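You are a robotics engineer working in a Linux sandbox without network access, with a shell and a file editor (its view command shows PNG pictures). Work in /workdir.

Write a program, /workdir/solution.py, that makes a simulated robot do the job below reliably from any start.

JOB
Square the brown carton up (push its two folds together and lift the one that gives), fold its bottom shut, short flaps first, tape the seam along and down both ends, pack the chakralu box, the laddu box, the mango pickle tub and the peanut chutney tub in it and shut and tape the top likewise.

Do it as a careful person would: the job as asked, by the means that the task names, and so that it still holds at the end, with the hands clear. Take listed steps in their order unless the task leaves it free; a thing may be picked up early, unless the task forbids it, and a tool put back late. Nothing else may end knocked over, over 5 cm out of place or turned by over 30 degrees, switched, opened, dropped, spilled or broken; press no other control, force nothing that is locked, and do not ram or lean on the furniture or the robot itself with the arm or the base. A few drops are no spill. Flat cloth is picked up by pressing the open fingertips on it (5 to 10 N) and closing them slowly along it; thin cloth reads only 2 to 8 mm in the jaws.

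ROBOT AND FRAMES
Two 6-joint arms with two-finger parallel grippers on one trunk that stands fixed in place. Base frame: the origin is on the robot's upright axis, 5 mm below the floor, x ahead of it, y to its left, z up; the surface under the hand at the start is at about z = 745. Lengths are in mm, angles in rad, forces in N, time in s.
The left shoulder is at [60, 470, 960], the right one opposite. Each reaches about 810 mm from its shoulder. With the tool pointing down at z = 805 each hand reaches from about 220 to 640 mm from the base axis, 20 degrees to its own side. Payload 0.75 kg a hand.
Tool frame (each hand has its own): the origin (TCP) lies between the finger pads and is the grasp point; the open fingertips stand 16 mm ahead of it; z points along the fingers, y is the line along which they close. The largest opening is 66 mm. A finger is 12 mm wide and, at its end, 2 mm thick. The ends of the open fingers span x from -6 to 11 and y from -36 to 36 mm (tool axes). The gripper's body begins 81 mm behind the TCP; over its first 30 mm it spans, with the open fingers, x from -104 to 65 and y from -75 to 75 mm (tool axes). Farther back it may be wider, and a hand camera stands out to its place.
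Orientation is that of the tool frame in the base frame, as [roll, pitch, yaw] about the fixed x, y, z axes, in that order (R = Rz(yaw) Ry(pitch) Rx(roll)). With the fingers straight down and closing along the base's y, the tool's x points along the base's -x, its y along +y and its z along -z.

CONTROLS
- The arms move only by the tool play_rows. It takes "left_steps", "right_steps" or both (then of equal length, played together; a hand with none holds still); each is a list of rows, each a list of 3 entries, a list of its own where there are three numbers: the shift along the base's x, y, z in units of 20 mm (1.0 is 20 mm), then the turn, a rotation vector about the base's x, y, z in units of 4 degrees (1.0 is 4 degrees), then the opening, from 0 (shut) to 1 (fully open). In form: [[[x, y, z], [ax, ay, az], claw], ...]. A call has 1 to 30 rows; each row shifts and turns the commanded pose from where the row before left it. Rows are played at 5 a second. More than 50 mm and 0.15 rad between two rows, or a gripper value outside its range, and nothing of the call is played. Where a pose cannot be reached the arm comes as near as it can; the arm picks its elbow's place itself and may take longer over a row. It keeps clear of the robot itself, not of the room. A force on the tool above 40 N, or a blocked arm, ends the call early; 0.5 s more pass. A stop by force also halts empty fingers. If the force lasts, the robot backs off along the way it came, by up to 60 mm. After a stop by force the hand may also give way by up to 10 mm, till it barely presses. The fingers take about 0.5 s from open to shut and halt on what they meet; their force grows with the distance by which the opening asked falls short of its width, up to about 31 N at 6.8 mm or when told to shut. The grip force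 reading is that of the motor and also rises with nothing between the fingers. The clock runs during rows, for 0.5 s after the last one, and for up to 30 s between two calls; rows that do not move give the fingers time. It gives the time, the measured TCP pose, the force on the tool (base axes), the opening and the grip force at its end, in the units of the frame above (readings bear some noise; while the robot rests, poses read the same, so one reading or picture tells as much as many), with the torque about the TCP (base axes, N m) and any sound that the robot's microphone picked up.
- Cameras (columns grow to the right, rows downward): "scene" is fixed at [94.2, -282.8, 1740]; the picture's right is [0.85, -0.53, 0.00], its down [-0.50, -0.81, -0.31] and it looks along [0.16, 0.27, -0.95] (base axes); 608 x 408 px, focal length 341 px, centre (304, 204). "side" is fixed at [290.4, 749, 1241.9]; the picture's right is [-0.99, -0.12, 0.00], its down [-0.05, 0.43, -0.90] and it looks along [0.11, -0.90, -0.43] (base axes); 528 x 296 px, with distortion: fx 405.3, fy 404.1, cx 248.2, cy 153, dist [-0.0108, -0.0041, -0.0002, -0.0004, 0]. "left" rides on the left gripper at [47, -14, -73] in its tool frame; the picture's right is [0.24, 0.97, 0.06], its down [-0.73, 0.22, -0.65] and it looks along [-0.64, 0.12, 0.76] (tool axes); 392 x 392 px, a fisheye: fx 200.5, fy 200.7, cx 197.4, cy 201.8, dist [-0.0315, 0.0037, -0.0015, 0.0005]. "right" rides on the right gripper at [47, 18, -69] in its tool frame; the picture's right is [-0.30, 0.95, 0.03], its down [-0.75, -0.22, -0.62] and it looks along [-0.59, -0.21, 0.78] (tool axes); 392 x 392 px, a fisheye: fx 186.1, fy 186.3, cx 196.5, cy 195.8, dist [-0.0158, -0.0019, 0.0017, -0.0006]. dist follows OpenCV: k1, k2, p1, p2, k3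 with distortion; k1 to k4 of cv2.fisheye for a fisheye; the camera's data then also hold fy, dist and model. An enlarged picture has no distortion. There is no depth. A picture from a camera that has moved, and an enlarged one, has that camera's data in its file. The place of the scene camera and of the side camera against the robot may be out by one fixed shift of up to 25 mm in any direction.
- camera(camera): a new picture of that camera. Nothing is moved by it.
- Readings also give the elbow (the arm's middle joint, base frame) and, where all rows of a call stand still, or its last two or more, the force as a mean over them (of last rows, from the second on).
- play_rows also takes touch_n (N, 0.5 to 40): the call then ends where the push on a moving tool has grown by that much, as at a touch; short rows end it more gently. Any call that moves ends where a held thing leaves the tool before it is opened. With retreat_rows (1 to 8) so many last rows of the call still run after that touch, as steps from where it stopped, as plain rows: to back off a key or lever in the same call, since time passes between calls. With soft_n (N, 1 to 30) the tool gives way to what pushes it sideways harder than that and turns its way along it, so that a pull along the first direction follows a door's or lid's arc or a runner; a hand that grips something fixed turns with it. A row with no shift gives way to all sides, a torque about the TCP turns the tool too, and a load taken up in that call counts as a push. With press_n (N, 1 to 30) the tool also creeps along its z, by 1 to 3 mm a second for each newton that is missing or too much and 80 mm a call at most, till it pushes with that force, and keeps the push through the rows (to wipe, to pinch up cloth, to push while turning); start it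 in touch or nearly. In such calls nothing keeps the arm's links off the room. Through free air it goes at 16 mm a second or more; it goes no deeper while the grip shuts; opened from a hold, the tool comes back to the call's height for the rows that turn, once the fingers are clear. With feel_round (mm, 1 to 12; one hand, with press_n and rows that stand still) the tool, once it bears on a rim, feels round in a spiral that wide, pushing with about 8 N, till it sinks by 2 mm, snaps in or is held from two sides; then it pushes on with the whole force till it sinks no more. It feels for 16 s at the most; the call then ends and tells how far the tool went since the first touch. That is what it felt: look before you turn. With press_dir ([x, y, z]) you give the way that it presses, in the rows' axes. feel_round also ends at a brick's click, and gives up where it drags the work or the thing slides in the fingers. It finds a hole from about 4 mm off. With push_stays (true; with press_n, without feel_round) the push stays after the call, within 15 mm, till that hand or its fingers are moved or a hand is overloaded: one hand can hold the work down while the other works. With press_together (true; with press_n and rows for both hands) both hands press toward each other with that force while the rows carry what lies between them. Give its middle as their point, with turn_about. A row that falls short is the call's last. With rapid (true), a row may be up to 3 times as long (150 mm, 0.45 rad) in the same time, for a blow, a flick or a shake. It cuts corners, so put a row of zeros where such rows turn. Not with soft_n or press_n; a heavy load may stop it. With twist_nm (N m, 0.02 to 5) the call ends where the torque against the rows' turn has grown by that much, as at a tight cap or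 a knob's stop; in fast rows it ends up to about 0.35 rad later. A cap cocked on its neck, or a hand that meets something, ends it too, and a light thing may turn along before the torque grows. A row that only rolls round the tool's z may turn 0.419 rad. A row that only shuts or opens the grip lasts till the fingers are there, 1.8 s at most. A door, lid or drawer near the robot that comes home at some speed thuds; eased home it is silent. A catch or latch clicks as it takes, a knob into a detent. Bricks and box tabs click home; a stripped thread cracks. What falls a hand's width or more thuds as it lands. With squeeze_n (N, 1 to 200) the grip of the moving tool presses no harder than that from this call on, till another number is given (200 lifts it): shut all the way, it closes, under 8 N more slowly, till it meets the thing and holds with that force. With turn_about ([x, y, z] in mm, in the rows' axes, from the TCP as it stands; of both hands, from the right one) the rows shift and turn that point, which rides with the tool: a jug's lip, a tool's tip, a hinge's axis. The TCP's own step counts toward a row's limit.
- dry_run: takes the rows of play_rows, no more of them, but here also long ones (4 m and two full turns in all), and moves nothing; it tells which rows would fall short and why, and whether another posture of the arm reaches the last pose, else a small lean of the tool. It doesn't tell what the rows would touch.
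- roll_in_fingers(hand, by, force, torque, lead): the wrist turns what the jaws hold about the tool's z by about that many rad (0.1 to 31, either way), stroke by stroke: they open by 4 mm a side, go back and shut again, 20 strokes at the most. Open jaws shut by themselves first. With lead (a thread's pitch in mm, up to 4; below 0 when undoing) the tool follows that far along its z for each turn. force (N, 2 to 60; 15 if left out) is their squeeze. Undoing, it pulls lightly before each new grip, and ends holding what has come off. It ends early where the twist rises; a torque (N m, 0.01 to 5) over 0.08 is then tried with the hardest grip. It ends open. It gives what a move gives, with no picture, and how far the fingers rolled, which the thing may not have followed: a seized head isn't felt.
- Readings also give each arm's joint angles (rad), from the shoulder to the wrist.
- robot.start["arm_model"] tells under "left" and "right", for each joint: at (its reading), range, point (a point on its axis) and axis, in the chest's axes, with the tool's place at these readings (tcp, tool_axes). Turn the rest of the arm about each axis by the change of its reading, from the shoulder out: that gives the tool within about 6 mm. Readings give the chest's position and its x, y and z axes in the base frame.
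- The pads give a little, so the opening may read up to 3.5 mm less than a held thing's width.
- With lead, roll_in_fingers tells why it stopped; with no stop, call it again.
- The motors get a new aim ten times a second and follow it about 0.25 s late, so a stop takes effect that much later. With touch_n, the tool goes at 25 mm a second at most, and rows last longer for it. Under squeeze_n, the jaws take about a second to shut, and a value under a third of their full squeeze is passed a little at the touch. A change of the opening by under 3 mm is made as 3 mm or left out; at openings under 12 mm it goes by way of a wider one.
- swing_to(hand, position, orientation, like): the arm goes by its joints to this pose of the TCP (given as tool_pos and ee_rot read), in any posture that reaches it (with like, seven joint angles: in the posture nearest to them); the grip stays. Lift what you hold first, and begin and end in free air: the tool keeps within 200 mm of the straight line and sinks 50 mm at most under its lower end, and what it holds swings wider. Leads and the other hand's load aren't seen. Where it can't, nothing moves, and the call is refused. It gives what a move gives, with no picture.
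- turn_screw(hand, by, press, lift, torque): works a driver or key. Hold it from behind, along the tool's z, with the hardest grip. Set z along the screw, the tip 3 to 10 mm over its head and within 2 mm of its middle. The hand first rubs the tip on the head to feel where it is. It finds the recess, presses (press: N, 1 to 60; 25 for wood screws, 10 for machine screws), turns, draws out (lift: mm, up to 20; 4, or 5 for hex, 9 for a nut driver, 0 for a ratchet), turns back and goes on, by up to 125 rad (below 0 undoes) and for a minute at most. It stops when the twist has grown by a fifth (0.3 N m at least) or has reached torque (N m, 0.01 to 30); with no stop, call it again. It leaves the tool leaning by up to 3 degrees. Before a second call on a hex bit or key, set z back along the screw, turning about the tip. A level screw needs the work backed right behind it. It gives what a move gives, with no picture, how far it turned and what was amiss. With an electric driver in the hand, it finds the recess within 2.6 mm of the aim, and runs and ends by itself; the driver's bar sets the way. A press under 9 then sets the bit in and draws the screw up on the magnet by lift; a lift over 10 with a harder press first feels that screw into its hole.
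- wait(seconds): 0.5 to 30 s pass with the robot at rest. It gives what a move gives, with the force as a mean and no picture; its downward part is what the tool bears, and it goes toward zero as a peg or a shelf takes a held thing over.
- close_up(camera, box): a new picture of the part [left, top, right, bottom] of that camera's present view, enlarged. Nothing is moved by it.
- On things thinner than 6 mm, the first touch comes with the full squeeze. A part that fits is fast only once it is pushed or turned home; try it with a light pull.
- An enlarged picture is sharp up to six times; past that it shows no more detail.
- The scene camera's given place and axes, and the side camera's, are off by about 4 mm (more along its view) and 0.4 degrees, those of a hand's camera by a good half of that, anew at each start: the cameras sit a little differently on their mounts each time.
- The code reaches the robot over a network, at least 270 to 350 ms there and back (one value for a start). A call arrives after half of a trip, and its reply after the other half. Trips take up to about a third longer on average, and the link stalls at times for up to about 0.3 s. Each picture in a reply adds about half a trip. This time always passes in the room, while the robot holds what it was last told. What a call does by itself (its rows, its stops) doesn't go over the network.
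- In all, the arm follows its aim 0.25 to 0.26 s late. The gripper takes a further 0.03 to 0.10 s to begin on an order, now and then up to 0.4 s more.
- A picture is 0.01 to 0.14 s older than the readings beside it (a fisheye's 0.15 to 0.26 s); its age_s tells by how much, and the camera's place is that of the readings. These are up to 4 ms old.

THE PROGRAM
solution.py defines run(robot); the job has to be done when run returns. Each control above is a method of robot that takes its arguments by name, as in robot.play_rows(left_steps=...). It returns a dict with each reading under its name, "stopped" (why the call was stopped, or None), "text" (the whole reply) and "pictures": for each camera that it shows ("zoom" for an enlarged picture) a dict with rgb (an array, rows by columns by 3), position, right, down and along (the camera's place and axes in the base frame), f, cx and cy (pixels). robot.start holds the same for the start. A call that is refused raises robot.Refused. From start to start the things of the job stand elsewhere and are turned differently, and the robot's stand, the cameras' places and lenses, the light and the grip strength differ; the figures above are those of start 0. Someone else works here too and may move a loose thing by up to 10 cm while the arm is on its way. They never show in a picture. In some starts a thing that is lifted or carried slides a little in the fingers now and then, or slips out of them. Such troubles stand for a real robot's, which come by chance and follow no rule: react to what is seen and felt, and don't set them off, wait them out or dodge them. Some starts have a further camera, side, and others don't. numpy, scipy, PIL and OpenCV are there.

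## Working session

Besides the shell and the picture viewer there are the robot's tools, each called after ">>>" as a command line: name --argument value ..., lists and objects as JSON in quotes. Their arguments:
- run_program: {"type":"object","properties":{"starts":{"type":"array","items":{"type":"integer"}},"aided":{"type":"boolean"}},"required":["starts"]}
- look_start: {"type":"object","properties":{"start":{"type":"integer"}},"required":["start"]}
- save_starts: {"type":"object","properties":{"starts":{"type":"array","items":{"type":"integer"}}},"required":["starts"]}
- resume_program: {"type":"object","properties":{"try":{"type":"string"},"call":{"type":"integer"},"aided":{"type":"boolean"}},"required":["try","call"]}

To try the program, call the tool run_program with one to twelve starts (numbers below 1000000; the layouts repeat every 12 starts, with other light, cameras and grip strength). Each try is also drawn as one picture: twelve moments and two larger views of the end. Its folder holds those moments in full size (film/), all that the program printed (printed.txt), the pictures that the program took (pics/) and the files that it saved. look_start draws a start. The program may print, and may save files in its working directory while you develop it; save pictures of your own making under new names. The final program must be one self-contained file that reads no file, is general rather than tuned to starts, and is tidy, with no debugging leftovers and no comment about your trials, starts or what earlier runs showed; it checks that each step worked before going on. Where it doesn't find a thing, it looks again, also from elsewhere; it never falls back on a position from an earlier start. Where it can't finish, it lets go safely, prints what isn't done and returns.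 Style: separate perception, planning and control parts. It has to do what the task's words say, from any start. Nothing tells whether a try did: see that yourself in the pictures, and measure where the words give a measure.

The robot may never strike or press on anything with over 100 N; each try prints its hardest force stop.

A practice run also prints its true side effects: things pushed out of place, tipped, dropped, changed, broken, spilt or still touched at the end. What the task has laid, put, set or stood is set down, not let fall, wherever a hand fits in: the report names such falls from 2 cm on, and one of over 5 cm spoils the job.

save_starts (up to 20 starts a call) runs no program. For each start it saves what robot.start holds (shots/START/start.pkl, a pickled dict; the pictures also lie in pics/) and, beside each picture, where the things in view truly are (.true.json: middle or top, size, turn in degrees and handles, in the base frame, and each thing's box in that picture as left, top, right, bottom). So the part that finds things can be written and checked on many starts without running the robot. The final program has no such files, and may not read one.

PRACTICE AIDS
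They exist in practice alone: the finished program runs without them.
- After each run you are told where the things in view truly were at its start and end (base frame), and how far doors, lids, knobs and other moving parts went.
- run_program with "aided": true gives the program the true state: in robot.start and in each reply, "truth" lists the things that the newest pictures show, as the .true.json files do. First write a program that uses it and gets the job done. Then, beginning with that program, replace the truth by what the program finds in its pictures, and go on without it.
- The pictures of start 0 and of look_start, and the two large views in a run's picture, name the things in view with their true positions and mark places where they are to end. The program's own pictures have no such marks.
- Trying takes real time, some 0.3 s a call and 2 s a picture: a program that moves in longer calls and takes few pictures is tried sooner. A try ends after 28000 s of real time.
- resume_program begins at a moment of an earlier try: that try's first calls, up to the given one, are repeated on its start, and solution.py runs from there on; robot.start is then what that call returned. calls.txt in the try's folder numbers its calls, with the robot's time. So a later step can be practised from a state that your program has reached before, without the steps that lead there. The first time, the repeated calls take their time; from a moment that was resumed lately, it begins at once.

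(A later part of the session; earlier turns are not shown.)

```bash
cd /workdir && sed -n 1,340p s/h_job.py
```

```text
# =========================================================================== job

def station(x, y, yaw):
    return BASE.moved((x, y, 0), yaw)


def best_of(plan, cases):
    """The ways that plan gives for the first of the cases that is good enough, or else for the best one."""
    best, best_merit, failure = None, -np.inf, NoRoom('there is no free place')
    for case in cases:
        try:
            ways = plan(*case)
        except NoRoom as error:
            failure = error
            continue
        merit = min(way.merit for way in ways)
        if merit > best_merit:
            best, best_merit = ways, merit
        if merit > 10:
            break
    if best is None:
        raise failure
    return best


class Worker:
    """What the steps of the job have in common: looking for things, getting at them, and moving them."""
    MIDDLE, TAPING, ASIDE = station(421, -110, -57.5), station(410, -176, -51.5), station(407, 40, -82)
    ROLLING = [station(x, -30, yaw) for x, yaw in ((415, -70), (415, -80), (415, -90), (440, -80), (390, -80))]

    def __init__(self, robot):
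        self.rig = Rig(robot)
        self.room, (self.left, self.right) = self.rig.room, self.rig.hands
        self.eyes, self.things = Eyes(robot, self.room), self.room.things
        self.load, self.gun_home, self.gun_place, self.outcomes = None, None, None, []

    @property
    def carton(self):
        return self.things['carton']

    def nearest_hand(self, point):
        return min(self.rig.hands, key=lambda hand: math.dist(point, hand.arm.shoulder))

    def views_from(self, hand, postures):
        """The joint readings and the hand camera's view in each of the postures."""
        views = []
        for posture in postures:
            self.rig.travel(hand, posture, 1.0)
            self.rig.wait()
            views.append((hand.joints, self.eyes.from_hand(hand)))
        self.rig.park(hand)
        return views

    def spot(self, name, guesses, middle):
        """Looks for a thing round a point, with the camera of a free hand."""
        hand = next((self.rig.hands[hand is self.left] for hand in self.rig.hands if hand.held), self.nearest_hand(middle))
        with self.room.wary():
            views = self.views_from(hand, self.room.viewpoints(hand, middle, 2, distances=(330, 400)))
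        return self.eyes.scan(name, guesses, [(middle, view) for _, view in views])

    def seek(self, name, *guesses):
        """Finds a thing: where it is guessed to be, else anywhere in the scene camera's view, else with the hands' cameras."""
        if isinstance(guesses[0], Gun):
            guesses = [resting for guess in guesses for resting in guess.restings(self.room.table)]
        if self.eyes.find(name, *guesses):
            return
        self.rig.park(*(hand for hand in self.rig.hands if not hand.held))
        if self.eyes.scan(name, guesses, self.eyes.tiles()) and self.eyes.find(name, self.things[name]):
            return
        if 'carton' in self.things and self.carton.encloses(guesses[0]):  # it was let go in the carton, whose walls hide it
            self.things[name] = guesses[0]
            return
        for middle in [guesses[0].origin] + self.eyes.TILES:
            if self.spot(name, guesses, middle):
                glimpsed = self.things[name]
                if self.spot(name, guesses, glimpsed.origin) and self.things[name].near(glimpsed, 30, 180):
                    return
        raise Failed(f'the {name} is nowhere to be seen')

    def find_carton(self):
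        """Sees which of the outcomes the last handling of the carton has had."""
        self.seek('carton', *self.outcomes or [self.carton])
        self.outcomes = []

    def has_moved(self, name, before):
        """Finds a thing again. If someone has moved the gun from its place, it belongs where they left it."""
        self.seek(name, before)
        moved = not self.things[name].near(before, 8, 4)
        if moved and isinstance(before, Gun) and before.near(self.gun_home, 20, 10):
            self.gun_home = self.things[name]
        return moved

    def look_round(self):
        """Finds again whatever seems to have moved, and tells whether anything has."""
        return any([self.has_moved(name, self.things[name]) for name in self.eyes.moved_things()])

    def approach(self, plan):
        """Takes the hands to the beginning of the ways that plan gives. What is in the way is set aside first."""
        for _ in range(6):
            ways = plan()
            blocker = min((name for way in ways for name in way.blockers), default=None)
            if blocker:
                with contextlib.suppress(NoRoom):
                    self.set_aside(blocker, ways)
                    continue
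                with contextlib.suppress(NoRoom), self.room.leaving(blocker):
                    return self.approach(plan)
                raise InTheWay(blocker, ways)
            self.rig.begin(ways)
            if not self.look_round():
                self.rig.begin(ways)  # the hands may have made way for the look
                return ways
        raise Failed('the way could not be cleared')

    def hover(self, name, plan):
        """Takes a hand to just above a thing, by a way that is told in the thing's frame, and sees that it is still there."""
        def in_place():
            self.rig.wait()
            return self.eyes.locate(name, [(self.eyes.from_hand(way.hand), way.frame)], 20, 9, sure=0.35) and self.things[name].near(way.frame, 10, 6)

        for _ in range(3):
            way, = self.approach(plan)
            if in_place():
                way.frame = self.things[name]
                self.rig.arrive([way], 'over', 50, within=1.5)
                if in_place():
                    return way
                self.rig.perform([way], 'ready', 60)
            self.rig.park()
            self.has_moved(name, way.frame)
        raise Failed(f'the {name} was not seen under the hand')

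    def grasp(self, name, plan):
        """Shuts a hand on a thing and lifts it."""
        way = self.hover(name, plan)
        hand, thing = way.hand, way.frame
        self.rig.perform([way], 'reach', 40)
        if hand.tool.origin[2] > hand.goal.origin[2] + 8:
            raise Failed(f'the fingers did not get down beside the {name}')
        del self.things[name]
        self.load, hand.held, hand.weight = (name, way), way.poses('reach')[0].inner(thing), 0.0
        self.rig.jaws(hand, 0.0, squeeze_n=thing.SQUEEZE)
        self.rig.wait()
        if hand.has_lost_hold:
            raise Failed(f'the jaws missed the {name}')
        hand.weight = 0.6 * thing.WEIGHT * way.lifts
        self.rig.perform([way], 'lift', 55, 20)
        hand.weight /= 0.6
        return way

    def release(self):
        """Opens the jaws that hold the load, and takes it to rest where it is."""
        name, way = self.load
        hand = way.hand
        thing = hand.tool.outer(hand.held)
        self.things[name] = thing.restings(self.room.table + 2 * CARD * self.carton.encloses(thing))[0]
        self.load, hand.held = None, None
        self.rig.jaws(hand, way.poses('ready')[0].grip)
        self.rig.jaws(hand, hand.grip, squeeze_n=200)

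    def put_back(self):
        """Sets the load down where it was taken from."""
        name, way = self.load
        hand, poses = way.hand, way.poses('lift')
        strides = [hand.goal.strides(pose, 25, 10) for pose in poses]
        if min(strides) > 1:
            self.rig.travel(hand, hand.arm.posture(poses[-1], way.path[-1]))
        else:
            poses = poses[:1 + strides.index(1)]
        hand.weight *= 0.6
        self.rig.trace({hand: poses[::-1]}, 55, 20)
        self.release()
        self.rig.perform([way], 'ready', 60)
        self.rig.park()
        self.seek(name, self.things[name])

    def withdraw(self):
        """After a failure: frees the hands, puts back what they hold, and parks them."""
        name = self.load and self.load[0]
        for hand in self.rig.hands:
            thing = hand.held and hand.tool.outer(hand.held)
            if thing and (hand.has_lost_hold or thing.lies_flat and thing.solid().lowest() < self.room.table + 12):
                self.release()
        for hand in self.rig.hands:
            self.rig.back_off(hand)
        self.rig.park(*(hand for hand in self.rig.hands if not hand.held))
        if self.load:
            self.put_back()
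        elif name:
            self.seek(name, self.things[name])

    def move(self, name, plan):
        """Grasps a loose thing, takes it along the way that plan gives, and sees where it has got to."""
        with self.room.leaving(name):
            way = self.grasp(name, plan)
        self.rig.perform([way], 'carry', 60)
        self.release()
        self.rig.perform([way], 'leave', 60)
        self.rig.park()
        self.seek(name, self.things[name], way.frame)

    def lay_gun_flat(self):
        """Takes a gun that has slipped back to where it was taken from, if it can. If it lies on its face, it is stood up first."""
        def plan(goal):
            gun = self.things['tape gun']
            up, on_nose = gun.axes[2], gun.axes[2, 0] < -0.5
            turn = wrap(goal.yaw - gun.yaw - 50 * on_nose)
            if up[2] < -0.5:
                choices = [goal], [vec(-70, -17, 0)], (72, -72), (turn, 0), [0]
            else:
                top = vec(-120, -17, 0) if on_nose else Gun.ROLL + 34 * up - 2 * UP
                choices = [goal], [top], [math.copysign(55, -up[1])], (turn, turn - math.copysign(360, turn)), (0, 55)
            return [self.room.choose(self.nearest_hand(gun.origin), gun, laying_the_gun_down, [gun], [self.room.table], *choices, (0, 0.4, -0.4), (1, -1),
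                                     touching=['tape gun'], takes=gun)]

        for _ in range(4):
            fallen, place = self.things['tape gun'], self.gun_place
            if fallen.lies_flat:
                return
            nearby = place.moved((fallen.origin - place.origin) * (1, 1, 0), fallen.yaw - place.yaw)
            goals = [(goal,) for about, turns in ((place, (0, -30, -60)), (nearby, (0, -45, 45)))
                     for goal in itertools.islice(self.free_places('tape gun', turns, about), 0, 300, 7)]
            self.move('tape gun', lambda: best_of(plan, goals))
        raise Failed('the tape gun could not be laid flat')

    def shift(self, name, goals):
        """Moves a loose thing to the first of the goals that suits. Goods are lifted a little; the gun is drawn over the table."""
        def plan(goal):
            thing = self.things[name]
            lift, hand = 55 * isinstance(thing, Good), self.nearest_hand(thing.origin)
            return [self.room.choose(hand, thing, shifting, [thing.inner(goal)], [lift], grasps_of(thing, (0, 26, -20)), touching=[name], takes=thing)]

        self.move(name, lambda: best_of(plan, [(goal,) for goal in goals]))

    def make_handy(self, name, plan, carton):
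        """Shifts a thing if it lies awkwardly for the way that plan gives for it, with the carton standing so."""
        def handy(thing):
            try:
                way, = plan(thing)
            except NoRoom:
                return False
            way.hemmed(Room.gaps(way.swept, {'carton': carton.solid()}))
            return way.ease > 0.1 and way.gap > 3

        if not handy(self.things[name]):
            self.shift(name, list(itertools.islice(filter(handy, self.free_places(name, (0, 15, -15, 30, -30))), 6)))

    def take(self, name, plan, place):
        """Brings the carton to a station and grasps a thing. If what is in the way cannot be set aside, the thing is drawn away from it."""
        self.with_room(name, lambda: self.make_handy(name, plan, self.carton.but(origin=place.origin, axes=place.axes).rested(self.room.table)))
        self.bring(place)
        with contextlib.suppress(NoRoom):
            self.make_handy(name, plan, self.carton)
        with contextlib.suppress(NoRoom):
            return self.grasp(name, lambda: plan(self.things[name]))
        with self.room.leaving(*self.room.loose):
            self.make_handy(name, plan, self.carton)
            return self.grasp(name, lambda: plan(self.things[name]))

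    def free_places(self, name, turns=(0,), about=None):
        """Places to which a loose thing may go, nearest first. It comes no nearer to the table's edge than is known to be safe."""
        thing, solids = about or self.things[name], self.room.solids(name, 'table').values()
        places = (thing.moved(rot(UP, azimuth) @ X * distance, turn) for distance in range(0, 310, 30) for turn in turns
                  for azimuth in range(0, 360, 30 if distance else 360))
        return (place for place in places if place.origin[0] > min(thing.origin[0] - 1, 360)
                and min(solid.distance(place.rim()).min() for solid in solids) > (35 if about or isinstance(thing, Good) else 15))

    def set_aside(self, name, ways):
        if self.load:
            raise InTheWay(name, ways)
        swept = np.vstack([way.swept for way in ways])
        self.rig.park()
        places = (place for place in self.free_places(name) if (place.solid().distance(swept[:, :3]) - swept[:, 3]).min() > 20
                  and np.linalg.norm((place.rim() - self.MIDDLE.origin)[:, :2], axis=1).min() > 240)
        self.shift(name, list(itertools.islice(places, 24)))

    def carry(self, goals, more_leans=()):
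        """Takes the carton between both hands to the first of the goals that suits.
        A goal is a station, a roll about the carton's length, and a lift."""
        def plan(goal, roll, lift, aside):
            stages = moving_carton(self.carton, goal, roll, lift)
            sweeps = np.insert(np.vstack([stage.rim() for stage in stages[2:]]), 3, 2.0, axis=1)
            pairs, ways = (0, 180, -20, 160, 20, 200, -40, 140, 40, 220)[:10 if roll else 2], []
            for hand in (self.right, self.left):
                leans = (0.24,) if roll else (0.8, 1.2) if hand is self.right and self.carton.flaps.any() else (0.24, 0.3)
                ways.append(self.room.choose(hand, BASE, clasping, [stages], [-hand.side], [27 if roll else 41], [aside], pairs, leans + more_leans,
                                             (0.2, 0.0), sweeps=sweeps))
            ways[0].stages = stages
            return ways

        cases = [(goal, roll, lift, aside) for goal, roll, lift in goals for aside in ([0] if roll else [0, 20])]
        ways = self.approach(lambda: best_of(plan, cases))
        first, *_, last = ways[0].stages
        self.outcomes = [last, first.but(origin=last.origin, axes=rot(UP, last.yaw - first.yaw) @ first.axes).rested(self.room.table), first]
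        self.rig.perform(ways, 'press', 30)
        self.rig.perform(ways, 'carry', 40, 18)
        self.things['carton'] = last
        self.rig.perform(ways, 'leave', 30)
        self.find_carton()
        self.rig.park()

    def bring(self, goal):
        """Has the carton stand at a station, with the end that is to be worked on uppermost."""
        aim = goal
        for moves in range(7):
            if self.carton.roll:
                rolls = (-90, 90) if abs(self.carton.roll) == 180 else (-self.carton.roll,)
                self.carry([(place, roll, lift) for lift in (14, 48) for place in self.ROLLING for roll in rolls])
            elif goal is None or self.carton.near(goal, max(8, 5 + 2 * moves), max(2.5, moves)):
                return
            else:
                try:
                    self.carry([(aim, 0, 0), (goal, 0, 0)])
                except NoRoom:
                    self.carry([(goal, 0, 0), (self.MIDDLE, 0, 0)], more_leans=(0.5, 0.8, 1.2, 1.8))
                shift, turn = aim.origin - self.carton.origin, wrap(aim.yaw - self.carton.yaw)  # the soft arms fall short
                aim = goal.moved(np.clip(shift, -7, 7), np.clip(turn, -2, 2))
        raise Failed('the carton could not be brought to its place')

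    def with_room(self, name, action):
        """Does something with a thing. If there is no room for that, the carton is moved away from the thing."""
        try:
            action()
        except NoRoom:
            if self.carton.skew < 78:
                raise
            self.bring(max(self.ASIDE, self.TAPING, key=lambda place: math.dist(place.origin, self.things[name].origin)))
            action()


class Job(Worker):
    """The steps of the job. Each of them checks its result, and is tried anew if it fails."""
    TRIES = 8

    def __init__(self, robot):
        super().__init__(robot)
        self.tried, self.packed = 0, []
        self.todo = [('find the carton and calibrate the arms', self.calibrate), ('find the other things', self.survey),
                     ('square the carton up', self.square), *self.shutting('bottom'), ('turn the carton over', self.turn_over),
                     *((f'pack the {name}', self.pack, name) for name in GOODS), *self.shutting('top'), ('put the tape gun back', self.tidy)]
```

```bash
cd /workdir && sed -n 340,623p s/h_job.py
```

```text
                     *((f'pack the {name}', self.pack, name) for name in GOODS), *self.shutting('top'), ('put the tape gun back', self.tidy)]

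    def shutting(self, end):
        return [(f"fold the {end}'s short flaps", self.fold_short_flaps), (f"fold the {end}'s far flap", self.fold_far_flap),
                (f"fold the {end}'s near flap", self.fold_near_flap), (f'tape the {end}', self.tape)]

    def do(self):
        while self.todo and self.attempt(*self.todo[0]):
            self.todo.pop(0)
        if self.todo:
            self.attempt('let go', self.withdraw)
        print('Not done: ' + '; '.join(step[0] for step in self.todo) + '.' if self.todo else 'The carton is packed and taped.')

    def attempt(self, title, step, *arguments):
        failure = None
        for self.tried in range(self.TRIES):
            try:
                if failure:
                    self.recover(failure)
                step(*arguments)
                return True
            except Failed as error:
                print(f'Trying to {title}: {error}.')
                failure = error
        return False

    def recover(self, failure):
        self.withdraw()
        if self.gun_home:
            self.find_carton()
            self.look_round()
            self.with_room('tape gun', self.lay_gun_flat)
        if isinstance(failure, InTheWay):
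            self.with_room(failure.name, lambda: self.set_aside(failure.name, failure.ways))

    def calibrate(self):
        """Finds the flat carton, and from both hands' views of it how the arms, the cameras and the table truly stand."""
        for hand in self.rig.hands:
            self.rig.swing(hand, hand.aim)
        self.rig.park()
        self.eyes.find_leaflet(TABLE)
        flat = Carton((410, -40, 0), rot(UP, -90) @ rot(X, 90), Carton.FLAT)
        self.seek('carton', *(flat.rested(TABLE + rise) for rise in (0, -13, 13, -26, 26)))
        shots = {hand.calibration: self.views_from(hand, self.room.viewpoints(hand, self.carton.origin, 14)) for hand in self.rig.hands}
        (carton, offsets, calibrations), counts = calibrate(self.carton, self.eyes.around([self.carton], 40), shots)
        if counts[:, 0].sum() < 0.85 * counts[:, 1].sum():
            raise Failed('the views of the carton do not agree')
        self.things['carton'], self.eyes.offsets, self.room.table = carton, offsets, carton.solid().lowest()
        self.left.calibration, self.right.calibration = calibrations

    def survey(self):
        self.eyes.find_leaflet(self.room.table)
        tiles = self.eyes.tiles()
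        for name, thing in {'tape gun': Gun(BASE.origin, BASE.axes), **GOODS}.items():
            guess = self.MIDDLE.outer(thing).rested(self.room.table)
            self.seek(name, self.things[name] if self.eyes.scan(name, [guess], tiles) else guess)
        self.gun_home = self.gun_place = self.things['tape gun']

    def square(self):
        def plan(slant, v, drift):
            wall = station(*self.carton.point(-WIDTH / 2 * vec(cos(self.carton.skew), sin(self.carton.skew), 0))[:2], self.carton.yaw).moved(UP * self.room.table)
            rise = (0, -1.2, 1.5)[self.tried % 3]
            return [self.room.choose(hand, wall, squaring, [-hand.side], [self.carton.skew], [slant], [v], [drift], [rise], (-1, 1),
                                     touching=('carton', 'table')) for hand in self.rig.hands]

        def tip(way):
            return way.frame.local(way.hand.tool.point(Pose.TIP))

        def span():
            return math.dist(*map(tip, ways))

        def standing(skew):
            fold = ways[0].phases['raise'][-1].point(Pose.TIP)[0]
            return ways[0].frame.outer(self.carton.but(origin=X * (fold + END + WIDTH / 2 * cos(skew)), axes=rot(X, 90), skew=skew)).rested(self.room.table)

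        rig = self.rig
        if self.carton.skew > 78:
            return
        cases = list(itertools.product((13, 44), (-15, 15, -40, 40), (30, 0, 60, -20)))
        ways = self.approach(lambda: best_of(plan, cases))
        self.outcomes = [standing(skew) for skew in (88, 78, 98, 66, 54, 42, 30, 15, Carton.FLAT)]
        rig.perform(ways, 'lower', 30)
        rig.feel({way.hand: -1.5 * UP for way in ways})
        for way in ways:
            way.frame = way.frame.moved(UP * tip(way)[2])
        rig.perform(ways, 'hover', 40)
        rig.arrive(ways, 'level', 20, within=0.6)
        rig.feel({way.hand: 1.5 * way.hand.side * way.frame.axes[:, 0] for way in ways})
        for way in ways:
            way.frame = way.frame.moved(way.frame.axes[:, 0] * (tip(way) - way.phases['squeeze'][0].point(Pose.TIP))[0])
        rig.perform(ways, 'squeeze', 20)
        if self.carton.skew < 25 and span() < LENGTH + WIDTH - 35:
            raise Failed('a fingertip slid off its fold')
        rig.perform(ways, 'lift', 40)
        if self.carton.skew < 25 and span() > LENGTH + WIDTH - 6:
            rig.trace({way.hand: way.poses('ready', 'hover', 'level', 'squeeze', 'lift')[::-1] for way in ways}, 40)
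            raise Failed('the folds did not part')
        rig.perform(ways, 'raise', 40)
        rig.perform(ways, 'hold', 40)
        self.things['carton'] = standing(88)
        rig.perform(ways, 'step up', 100)
        rig.perform(ways, 'lean on', 30)
        if self.left.tool.origin[2] < self.left.goal.origin[2] + 3:
            raise Failed('the fingertips slid off the raised fold')
        rig.perform(ways, 'bend', 25)
        rig.wait(2)
        rig.perform(ways, 'leave', 30)
        rig.park()
        self.find_carton()
        if self.carton.skew < 78:
            raise Failed('the carton has sprung back')

    def check_flaps(self, flaps, expected):
        self.outcomes = [self.carton.folded(flaps, expected), self.carton]
        self.things['carton'] = self.outcomes[0]
        self.rig.park()
        self.find_carton()
        angles = self.eyes.flap_angles(flaps, expected)
        if min(angles) < expected - 12:
            self.things['carton'] = self.carton.folded(flaps, angles)
            raise Failed('a flap has sprung back')
        self.things['carton'] = self.carton.folded(flaps, expected)

    def fold_short_flaps(self):
        """Folds both short flaps right in, and holds them there till they have lost their spring."""
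        self.bring(self.MIDDLE)
        ways = self.approach(lambda: [self.room.choose(hand, self.carton, folding_a_short_flap, [-hand.side], (1, -1), (0, 0.15, -0.15, 0.3, -0.3))
                                      for hand in self.rig.hands])
        self.rig.perform(ways, 'fold', 30)
        self.rig.wait(25)
        self.rig.perform(ways, 'leave', 30)
        self.check_flaps([LEFT, RIGHT], 80)

    def fold_far_flap(self):
        rig = self.rig
        self.bring(self.MIDDLE)
        push, wedge = self.approach(lambda: [self.room.choose(self.left, self.carton, folding_the_far_flap, (1, -1), (0, -0.15, -0.3)),
                                             self.room.choose(self.right, self.carton, wedging_the_short_flaps)])
        rig.perform([wedge], 'lower', 50)
        rig.perform([wedge], 'wedge', 15)
        rig.jaws(self.right, 1.0)
        rig.perform([push], 'fold', 12)
        rig.jaws(self.right, 0.4)
        rig.perform([wedge], 'leave', 100)
        rig.wait(15)
        rig.perform([push], 'leave', 40)
        self.check_flaps([FAR], 52)

    def fold_near_flap(self):
        rig = self.rig
        self.bring(self.MIDDLE)
        push, brace = ways = self.approach(lambda: [self.room.choose(self.right, self.carton, folding_the_near_flap, (1, -1)),
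                                                    self.room.choose(self.left, self.carton, bracing_the_far_wall, (1, -1), (-0.45, -0.35))])
        rig.perform(ways, 'touch', 30)
        (stand,), outward, lean = brace.poses('touch'), self.carton.axes[:, 1], 0.0
        for pose in push.poses('fold'):
            lean = np.clip(lean + (self.left.tool.origin - stand.origin) @ outward, -3, 25)  # the soft arm must not yield
            rig.trace({self.right: [pose], self.left: [stand.moved(-lean * outward)]}, 8)
        rig.wait(15)
        rig.perform(ways, 'leave', 30)
        self.check_flaps([NEAR], 52)

    def tape_wall(self, stops, hardest):
        """Presses the tape on a wall at one stop after another, till three lengths of it have been heard to come off the roll.
        It is pressed little harder than that takes, as the gun yields in the fingers."""
        def press(force):
            pose = stop.moved(-min(force, 3) * outward).but(push=(stop.push[0], force * outward @ stop.axes))
            rig.trace({self.right: [pose] * 3}, 20, 12)
            return rig.heard.count('rip')

        rig, forces = self.rig, range(3, hardest + 1)
        rig.heard, outward = '', self.carton.axes[:, 0] * np.sign(self.carton.local(stops[0].origin)[0])
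        for stop in stops:
            rips = press(0)
            enough = next((force for force in forces if press(force) > rips), None)
            if enough:
                forces = range(enough, min(enough + 2, hardest) + 1)
            if press(0) >= 3:
                return

    def lay_tape(self):
        """Makes one pass with the gun, while the other hand holds the flaps down."""
        def rolling():
            return self.room.choose(self.right, self.carton, taping, [self.right.held], range(12, 31, 3))

        def tape_seam(part, rips):
            rig.heard = ''
            rig.perform([roller], part, 20, 12)
            if rig.heard.count('rip') < rips:
                raise Failed('no tape was heard to come off the roll')

        rig, rise = self.rig, UP * (0, 0, -4, 3)[self.tried % 4]
        _, holder = self.approach(lambda: [rolling(), self.room.choose(self.left, self.carton, holding_the_flaps_down, (1, -1), (-28, -35))])
        rig.perform([holder], 'hold', 30)
        loose, shut = self.carton, self.carton.folded([NEAR, RIGHT, FAR, LEFT], 90)
        if not self.eyes.locate('carton', [(self.eyes.around([shut], 40), shut)], 25, 8, sure=0.42):
            raise Failed('the flaps did not go down')
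        self.things['carton'] = self.carton.but(flaps=loose.flaps)
        self.right.held = self.eyes.held_gun(self.right)
        roller = rolling()
        self.tape_wall([stop.moved(rise) for stop in roller.poses('right end')], 7)
        rig.perform([roller], 'land', 20, 12)
        tape_seam('right part', 1)
        self.things['carton'] = self.carton.but(flaps=shut.flaps)
        rig.perform([holder], 'give way', 35)
        tape_seam('middle part', 2)
        tape_seam('left part', 2)
        rig.perform([roller], 'corner', 20, 12)
        self.tape_wall([stop.moved(rise) for stop in roller.poses('left end')], 11)
        rig.perform([roller], 'cut', 40, 15)
        rig.perform([holder], 'leave', 80)

    def is_taped(self):
        if not self.eyes.taped(self.eyes.around([self.carton]), [(u, 0, LONG_HINGE + CARD / 2) for u in range(-102, 103, 6)]):
            return False
        for hand in self.rig.hands:
            end = -hand.side
            postures = self.room.viewpoints(hand, self.carton.point((end * END, 0, 30)), 1, self.carton.yaw + 90 + 90 * end + vec(0, -25, 25), (25, 40), (150, 190))
            for _, view in self.views_from(hand, postures):
                if not self.eyes.taped(view, [(end * END, 0, z) for z in range(1, 45, 3)]):
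                    return False
        return True

    def tape(self):
        def lifting(gun):
            shifts = [vec(ahead, across, 0) for ahead in (0, -60, 60, -120) for across in (0, 60, -60)]
            shifts.sort(key=lambda shift: max(abs(gun.point(shift)[1]), Room.SAFE_SPAN) + 0.2 * np.linalg.norm(shift))
            return [self.room.choose(self.right, gun, lifting_the_gun, (1, -1), (0, 30, -30), shifts, touching=['tape gun'], takes=gun)]

        if self.carton.flaps[0].min() == 90 and self.is_taped():
            return
        self.gun_place = self.take('tape gun', lifting, self.TAPING).frame
        self.lay_tape()
        self.rig.park(self.left)
        self.put_back()
        self.find_carton()
        if not self.is_taped():
            raise Failed('the tape does not run all the way')

    def turn_over(self):
        if self.carton.flaps[0].any():
            self.things['carton'] = self.carton.flipped()
        self.bring(None)

    def put_in(self, name):
        good = self.things[name]
        hand = self.nearest_hand(good.origin)

        def put():
            return best_of(lambda column, row: [self.room.choose(hand, self.carton, putting_in, [good], [hand.side], [column], [row])],
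                           free_slots(good, self.packed))

        place = station(407, 80 * hand.side, 4 * hand.side - 90) if good.is_tub else station(403, 37 * hand.side, 10 * hand.side - 90)
        self.take(name, lambda thing: [self.room.choose(hand, thing, picking_up, grasps_of(thing), touching=[name])], place)
        way, = self.approach(put)
        self.rig.perform([way], 'lower', 40)
        self.release()
        self.rig.trace({hand: [pose.but(grip=1.0) for pose in way.poses('lower')[::-1]]}, 60)
        self.rig.park()
        self.find_carton()
        self.seek(name, self.things[name])

    def pack(self, name):
        if not self.carton.encloses(self.things[name]):
            self.put_in(name)
        if not self.carton.encloses(self.things[name]):
            raise Failed(f'the {name} lies outside the carton')
        self.packed.append(self.carton.inner(self.things.pop(name)))

    def tidy(self):
        """Draws the gun back to where it was, in stages if need be."""
        self.look_round()
        for _ in range(5):
            gun, home = self.things['tape gun'], self.gun_home
            if gun.near(home, 25, 14):
                return
            goals = [home.moved(share * (gun.origin - home.origin), share * wrap(gun.yaw - home.yaw)) for share in (0, 0.25, 0.5, 0.7)]
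            self.bring(self.MIDDLE)
            self.shift('tape gun', goals)
        raise Failed('the tape gun is not where it was')


def run(robot):
    Job(robot).do()
```

```bash
cd /workdir && sed -n 1,290p s/b_models.py; cat b.sh
```

```text
# ======================================================================== models

LENGTH, WIDTH, CARD, FLAP, SLOT = 220.0, 150.0, 3.6, 76.0, 3.0
LONG_HINGE, SHORT_HINGE = 50.5, 46.5
END, SIDE = LENGTH / 2 + CARD, WIDTH / 2 + CARD
NEAR, RIGHT, FAR, LEFT = range(4)
OPENING, TABLE = 66.0, 745.0


class Pose(Frame):
    """A place of a tool with the opening of its jaws, from 0 to 1. Its push is a point of the tool and a force that acts there."""
    TIP = vec(2.5, 0, 16)

    def __init__(self, origin, axes, grip):
        super().__init__(origin, axes)
        self.grip, self.push = grip, None


class Thing(Frame):
    """Something on the table. Its shape is the part that has its colour; its grain is the size of that part's details.
    A search has to try turns of it in steps, over its period, and also paler shades, as a sheen or blurred print washes a colour out."""
    colour, shade, grain, step, period, spread = None, 1.0, 5.0, 5, 360, (6, 6, 4)
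    RESTS, SHADES = [np.eye(3)], (1.0, 0.5)

    def shape(self):
        raise NotImplementedError

    def solid(self):
        return self.shape()

    def is_told_by(self, marks):
        """Whether these marks of its outline are enough to tell how it lies."""
        return True

    def rested(self, table):
        return self.moved(UP * (table - self.solid().lowest()))

    def restings(self, table):
        """The ways in which it may come to rest where it is, the likeliest first."""
        rests = sorted(self.RESTS, key=lambda rest: -rest[2] @ self.axes[2])
        return [self.but(axes=rot(UP, self.yaw) @ rest).rested(table) for rest in rests]

    @property
    def lies_flat(self):
        return self.axes[2, 2] > 0.9

    def rim(self):
        """Points along its edges."""
        solid = self.solid()
        return solid.at(solid.marks(20))

    def shadings(self):
        return [self.but(shade=shade) for shade in self.SHADES]

    def turnings(self, span):
        count = round(min(span, self.period / 2) / self.step)
        return [self.moved(0, k * self.step) for k in range(-count, count + 1)]

    def varied(self, values):
        """The thing as a fit may change it, by as many values as its spread has."""
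        return self.moved((*values[:2], 0), values[2])


class Carton(Thing):
    """Four walls with a flap at each end of each. Its x runs along the long walls, its z towards flaps[0].
    The skew is the angle between the walls; a flap's angle is 0 in line with its wall and 90 when shut."""
    colour, grain, step, period, spread = 'brown', 6.0, 4, 180, (8, 8, 3, 1.5)
    FLAT, SHADES = 2.0, (1.0,)

    def __init__(self, origin, axes, skew):
        super().__init__(origin, axes)
        self.skew, self.flaps = skew, np.zeros((2, 4))

    def shape(self):
        """What is seen through the standing carton lies in its brown shadow, and counts as part of it."""
        walls = self.solid()
        floor = block((*self.origin[:2], walls.lowest() + 1), (LENGTH / 2 + 1, WIDTH / 2 + 1, 0.5), self.yaw)
        return walls if self.roll else Boxes([*walls, *floor])

    def solid(self):
        a, b = LENGTH * X, WIDTH * vec(cos(self.skew), sin(self.skew), 0)
        walls, flaps = [], ([], [])
        for k, (middle, edge) in enumerate(((-b, a), (a, b), (b, -a), (-a, -b))):
            size, hinge = (WIDTH, SHORT_HINGE) if k % 2 else (LENGTH, LONG_HINGE)
            along = edge / size
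            out = vec(along[1], -along[0], 0)
            middle = (middle + out * CARD) / 2
            walls.append((middle, np.array([along, UP, out]).T, (size / 2, hinge, CARD / 2)))
            for end, up in enumerate((UP, -UP)):
                s, c = sin(self.flaps[end, k]), cos(self.flaps[end, k])
                axes = np.array([along, up * c - out * s, up * s + out * c]).T
                flaps[end].append((middle + hinge * up + axes[:, 1] * FLAP / 2, axes, (size / 2 - SLOT, FLAP / 2, CARD / 2)))
        return Boxes(flaps[0] + walls + flaps[1]).placed(self)

    @property
    def roll(self):
        """The turn about its length: 0 with flaps[0] on top, 90 with them towards the robot."""
        return round(math.degrees(math.atan2(self.axes[2, 1], self.axes[2, 2])))

    def varied(self, values):
        return super().varied(values).but(skew=self.skew + values[3] * (self.skew > self.FLAT)).rested(self.solid().lowest())

    def encloses(self, thing):
        return isinstance(thing, Good) and not self.roll and (np.abs(self.local(thing.origin)[:2]) < (END, SIDE)).all()

    def flipped(self):
        """The same carton, told from its other end."""
        return self.but(axes=self.axes @ rot(X, 180), skew=180 - self.skew, flaps=self.flaps[::-1][:, [FAR, RIGHT, NEAR, LEFT]])

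    def folded(self, which, angles):
        flaps = self.flaps.copy()
        flaps[0, which] = angles
        return self.but(flaps=flaps)


class Good(Thing):
    """A box, whose x runs along its length, or a tub, which is known by its coloured lid."""
    MASS, WEIGHT, SQUEEZE = vec(0, 0, 0), 1.2, 10
    step, spread = 9, (5, 5, 5, 0.02)

    def __init__(self, colour, size):
        super().__init__(np.zeros(3), np.eye(3))
        self.colour, self.size, self.is_tub = colour, vec(*size), size[0] == size[1]
        self.grain, self.period = (3.0, 0) if self.is_tub else (4.0, 180)

    def fills(self, opening):
        """Whether shut jaws that read this opening hold it."""
        return -10 < opening - self.size[1] < 7

    def shape(self):
        if self.is_tub:
            return Boxes(cylinder(UP * (self.size[2] / 2 - 5), self.size[0] / 2, 5)).placed(self)
        return self.solid()

    def solid(self):
        half = self.size / 2
        return Boxes(cylinder(np.zeros(3), half[0], half[2], 4) if self.is_tub else block(np.zeros(3), half)).placed(self)

    def balls(self):
        return np.array([(*self.point(X * end * (self.size[0] - self.size[1]) / 2), 34) for end in (-1, 1)])

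    def varied(self, values):
        x, y, turn, growth = values
        return self.moved((x, y, growth * self.size[2] / 2), 0 if self.is_tub else turn).but(size=self.size * (1 + growth))


GOODS = {'chakralu box': Good('red', (86, 55.5, 38.5)), 'laddu box': Good('blue', (81, 53, 36.5)),
         'mango pickle tub': Good('green', (54.5, 54.5, 39)), 'peanut chutney tub': Good('yellow', (54.5, 54.5, 39))}


class Gun(Thing):
    """The tape gun. Its x points to its nose, its z up as it lies. After a slip it may rest on its back, nose, roller or face."""
    colour = 'warm'
    RESTS = [np.eye(3), rot(Y, -21.5) @ rot(X, -90), rot(Y, 49) @ rot(X, -90), rot(Y, -7) @ rot(X, 90), rot(X, 180)]
    ROLLER, ROLL, MASS = vec(141.5, -50.5, 2), vec(36, 10, 1), vec(20, 0, -3)
    ROLLER_RADIUS, WEIGHT, SQUEEZE = 12.0, 2.5, 200
    HANDLE, TAPE = block((-88, -17, 0), (64, 9.8, 14)), block((109, -14, 1), (55, 0.5, 24), -62.4)

    @staticmethod
    def fills(opening):
        return opening > 11

    def shape(self):
        tape = self.TAPE if abs(self.axes[2, 2]) < 0.5 else []  # seen edge-on while the gun lies
        return Boxes(self.HANDLE + tape + cylinder(self.ROLL, 53.6, 25, 12)).placed(self)

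    def solid(self):
        return Boxes(self.HANDLE + cylinder(self.ROLL, 54, 29, 4) + block((118, -36, 0), (42, 18, 29), -32)).placed(self)

    def is_told_by(self, marks):
        """Its round roll alone does not tell which way it points."""
        return (marks[:, 0] == 0).sum() >= 14

    def balls(self):
        handle = [(x, -17, 0, 19) for x in (-140, -115, -90, -65, -40)]
        roll = [(*(self.ROLL + rot(UP, a) @ X * 28), 33) for a in range(0, 360, 60)]
        nose = [(x, y, z, r) for x, y, r in ((141.5, -50.5, 13), (122, -38, 16), (100, -26, 20)) for z in (-16, 0, 16)]
        balls = np.array(handle + roll + nose)
        return np.column_stack([self.point(balls[:, :3]), balls[:, 3]])

    def rested(self, table):
        rims = (self.ROLLER, self.ROLLER_RADIUS, 29), (self.ROLL, 54, 26), ((-143, -17, 0), 10, 14)
        feet = [(x + r * cos(a), y + r * sin(a), side * z) for (x, y, _), r, z in rims for a in range(0, 360, 20) for side in (-1, 1)]
        return self.moved(UP * (table - self.point(feet)[:, 2].min()))


class Leaflet(Thing):
    """The leaflet that leans behind the work. Its origin is the middle of its lower edge."""
    colour, grain, step, period = 'white', 7.0, 3, 54
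    SHADES = 1.0, 0.6, 0.3

    def shape(self):
        axes = rot(X, 57)
        return Boxes([(axes @ vec(0, 148.5, 1), axes, (210, 148.5, 1))]).placed(self)


class Arm:
    """The kinematics of one arm, whose joints and base may stand a little off what is read."""
    UPPER, CRANK, FORE, HAND, STRENGTH = 305.9, 0.1965, 300.0, 200.0, 10.7
    LOW = vec(-3.054, -1.815, 0.035, -3.054, -1.832, -3.054)
    HIGH = vec(3.054, 1.221, 3.106, 3.054, 2.199, 3.054)

    def __init__(self, side, offsets=(0,) * 6, shift=(0, 0, 0), tilt=(0, 0)):
        self.side, self.offsets = side, np.radians(offsets)
        self.shoulder, self.base = vec(60, 470 * side, 959.8) + shift, from_rotvec(np.radians([*tilt, 0]))
        self.signs = vec(-side, 1, 1, -side, 1, -side)

    @staticmethod
    def turns(axis, angles):
        """Rotations about y (axis 1) or z (axis 2), as many as there are angles."""
        i, j = (axis + 1) % 3, (axis + 2) % 3
        turns = np.zeros(np.shape(angles) + (3, 3))
        turns[..., axis, axis] = 1
        turns[..., i, i] = turns[..., j, j] = np.cos(angles)
        turns[..., j, i] = np.sin(angles)
        turns[..., i, j] = -turns[..., j, i]
        return turns

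    def links(self, q):
        """For one posture or many: the elbow's, wrist's and tool's places, and the axes after joints 1, 4 and 6."""
        a = ((q + self.offsets) * self.signs).T
        waist = self.base @ self.turns(2, a[0])
        elbow = self.shoulder + (waist @ self.turns(1, a[1] + self.CRANK))[..., 2] * self.UPPER
        fore = waist @ self.turns(1, a[1] + a[2]) @ self.turns(2, a[3])
        wrist = elbow + fore[..., 2] * self.FORE
        tool = fore @ self.turns(1, a[4]) @ self.turns(2, a[5])
        return elbow, wrist, wrist + tool[..., 2] * self.HAND, waist, fore, tool

    def tool(self, q):
        return Frame(*self.links(q)[2::3])

    def torques(self, q, point, force):
        """The torque (N m) about each joint of a force that acts at a point."""
        elbow, wrist, _, waist, fore, tool = self.links(q)
        pivots = np.array([self.shoulder, self.shoulder, elbow, wrist, wrist, wrist])
        axes = np.array([waist[:, 2], waist[:, 1], waist[:, 1], fore[:, 2], fore[:, 1], tool[:, 2]])
        return (np.cross(point - pivots, force / 1000) * axes).sum(1) * self.signs

    def masses(self, elbow, wrist, tool):
        """The weights and centres of upper arm, forearm and hand."""
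        return [(7.85, (self.shoulder + 2 * elbow) / 3), (6.87, (elbow + wrist) / 2), (8.83, wrist + tool @ vec(-12, 0, 90))]

    def own_torques(self, q):
        """The torque (N m) of the arm's own weight about each joint."""
        elbow, wrist, _, _, _, tool = self.links(q)
        masses = zip(self.masses(elbow, wrist, tool), (2, 3, 6))
        return sum(self.torques(q, centre, -UP * weight) * (np.arange(6) < joints) for (weight, centre), joints in masses)

    def reserve(self, q, held):
        """For each of many postures, the torque (N m) that the shoulder has to spare when it lifts the arm and what it holds."""
        elbow, wrist, place, waist, _, tool = self.links(np.atleast_2d(q))
        masses = self.masses(elbow, wrist, tool) + ([(held.WEIGHT, place + tool @ held.point(held.MASS))] if held else [])
        return self.STRENGTH - sum(weight / 1000 * ((centre - self.shoulder) * waist[..., 0]).sum(1) for weight, centre in masses)

    def postures(self, tool):
        """The joint angles that put the tool there, with the wrist bent either way."""
        w = (tool.origin - tool.axes[:, 2] * self.HAND - self.shoulder) @ self.base
        c = (w @ w - self.UPPER ** 2 - self.FORE ** 2) / (2 * self.UPPER * self.FORE)
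        if abs(c) > 1:
            return []
        bend = math.acos(c)
        lean = math.atan2(math.hypot(w[0], w[1]), w[2]) - math.atan2(self.FORE * math.sin(bend), self.UPPER + self.FORE * c)
        first = math.atan2(w[1], w[0]), lean - self.CRANK, bend + self.CRANK
        m = (self.base @ self.turns(2, first[0]) @ self.turns(1, lean + bend)).T @ tool.axes
        tilt = math.acos(min(1.0, max(-1.0, m[2, 2])))
        wrists = [(math.atan2(s * m[1, 2], s * m[0, 2]), s * tilt, math.atan2(s * m[2, 1], -s * m[2, 0])) for s in (1, -1)]
        return [vec(*first, *wrist) * self.signs - self.offsets for wrist in wrists]

    def posture(self, tool, near):
        """Of the postures, the one that is next to the given one; None if the tool cannot get there."""
        return min((near + wrap(q - near, 2 * math.pi) for q in self.postures(tool)), key=lambda q: np.abs(q - near).sum(), default=None)

    def margin(self, q):
        return min((q - self.LOW).min(), (self.HIGH - q).min())

    def balls(self, q, width, cargo=()):
        """The arm and what it carries as balls: postures x balls x (place, radius)."""
        fingers = ((12, 0, 5, 1.5, 3.5), (3, -3, 8, 3.5, 5), (-10, -6, 10, 6.5, 7), (-26, -9, 12, 10, 10.5), (-46, -14, 16, 14, 14.5), (-66, -14, 16, 14, 14.5))
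        hand = [(x, side * (width / 2 + y), z, r) for z, *xs, y, r in fingers for x in xs for side in (-1, 1)]
        hand += [(x, y, -87, 16) for x in (-14, 14) for y in (-61, -37, -12, 12, 37, 61)]
        hand += [(x, y, z, 17) for x, z in ((-97, -112), (-76, -121)) for y in (-8, 8)]
        hand += [(50, -16 * self.side, -77, 16), (-48, 0, -125, 18), (0, 0, -120, 33), (0, 0, -155, 35), (0, 0, -195, 35)]
        elbow, wrist = self.links(np.atleast_2d(q))[:2]
        arm = [wrist + (elbow - wrist) * t for t in np.linspace(0.12, 1, 7)] + [elbow + (self.shoulder - elbow) * t for t in (0.2, 0.4)]
        return np.concatenate([self.carried(q, np.array(hand + list(cargo))), np.insert(np.stack(arm, 1), 3, 40.0, axis=2)], 1)

    def carried(self, q, balls):
        """Where balls that are told in the tool's frame are in each of the postures."""
        place, axes = self.links(np.atleast_2d(q))[2::3]
        return np.insert(place[:, None] + balls[:, :3] @ axes.transpose(0, 2, 1), 3, balls[:, 3], axis=2)
#!/bin/bash
# b.sh final | b.sh [STOP [RUN CALL]] : builds solution.py (dev build: logs, stop before the step named STOP or at the first 'fail', resume state)
cd /workdir; python3 - "$@" <<'P'
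import sys,glob,base64
a=sys.argv[1:]; s='\n\n'.join(open(f).read() for f in sorted(glob.glob('s/[a-h]_*.py')))
if a[:1]!=['final']:
    s+='\n\n'+open('s/z_dev.py').read()
    if a and a[0]: s+='STOP = %r\n'%a[0]
    if len(a)>1: s+='STATE = %r\n'%base64.b64encode(open(glob.glob(f'runs/{a[1]}*/state_{a[2]}.pkl')[0],'rb').read()).decode()
compile(s,'solution.py','exec'); open('solution.py','w').write(s); print(len(s.split('\n')),'lines')
P
```

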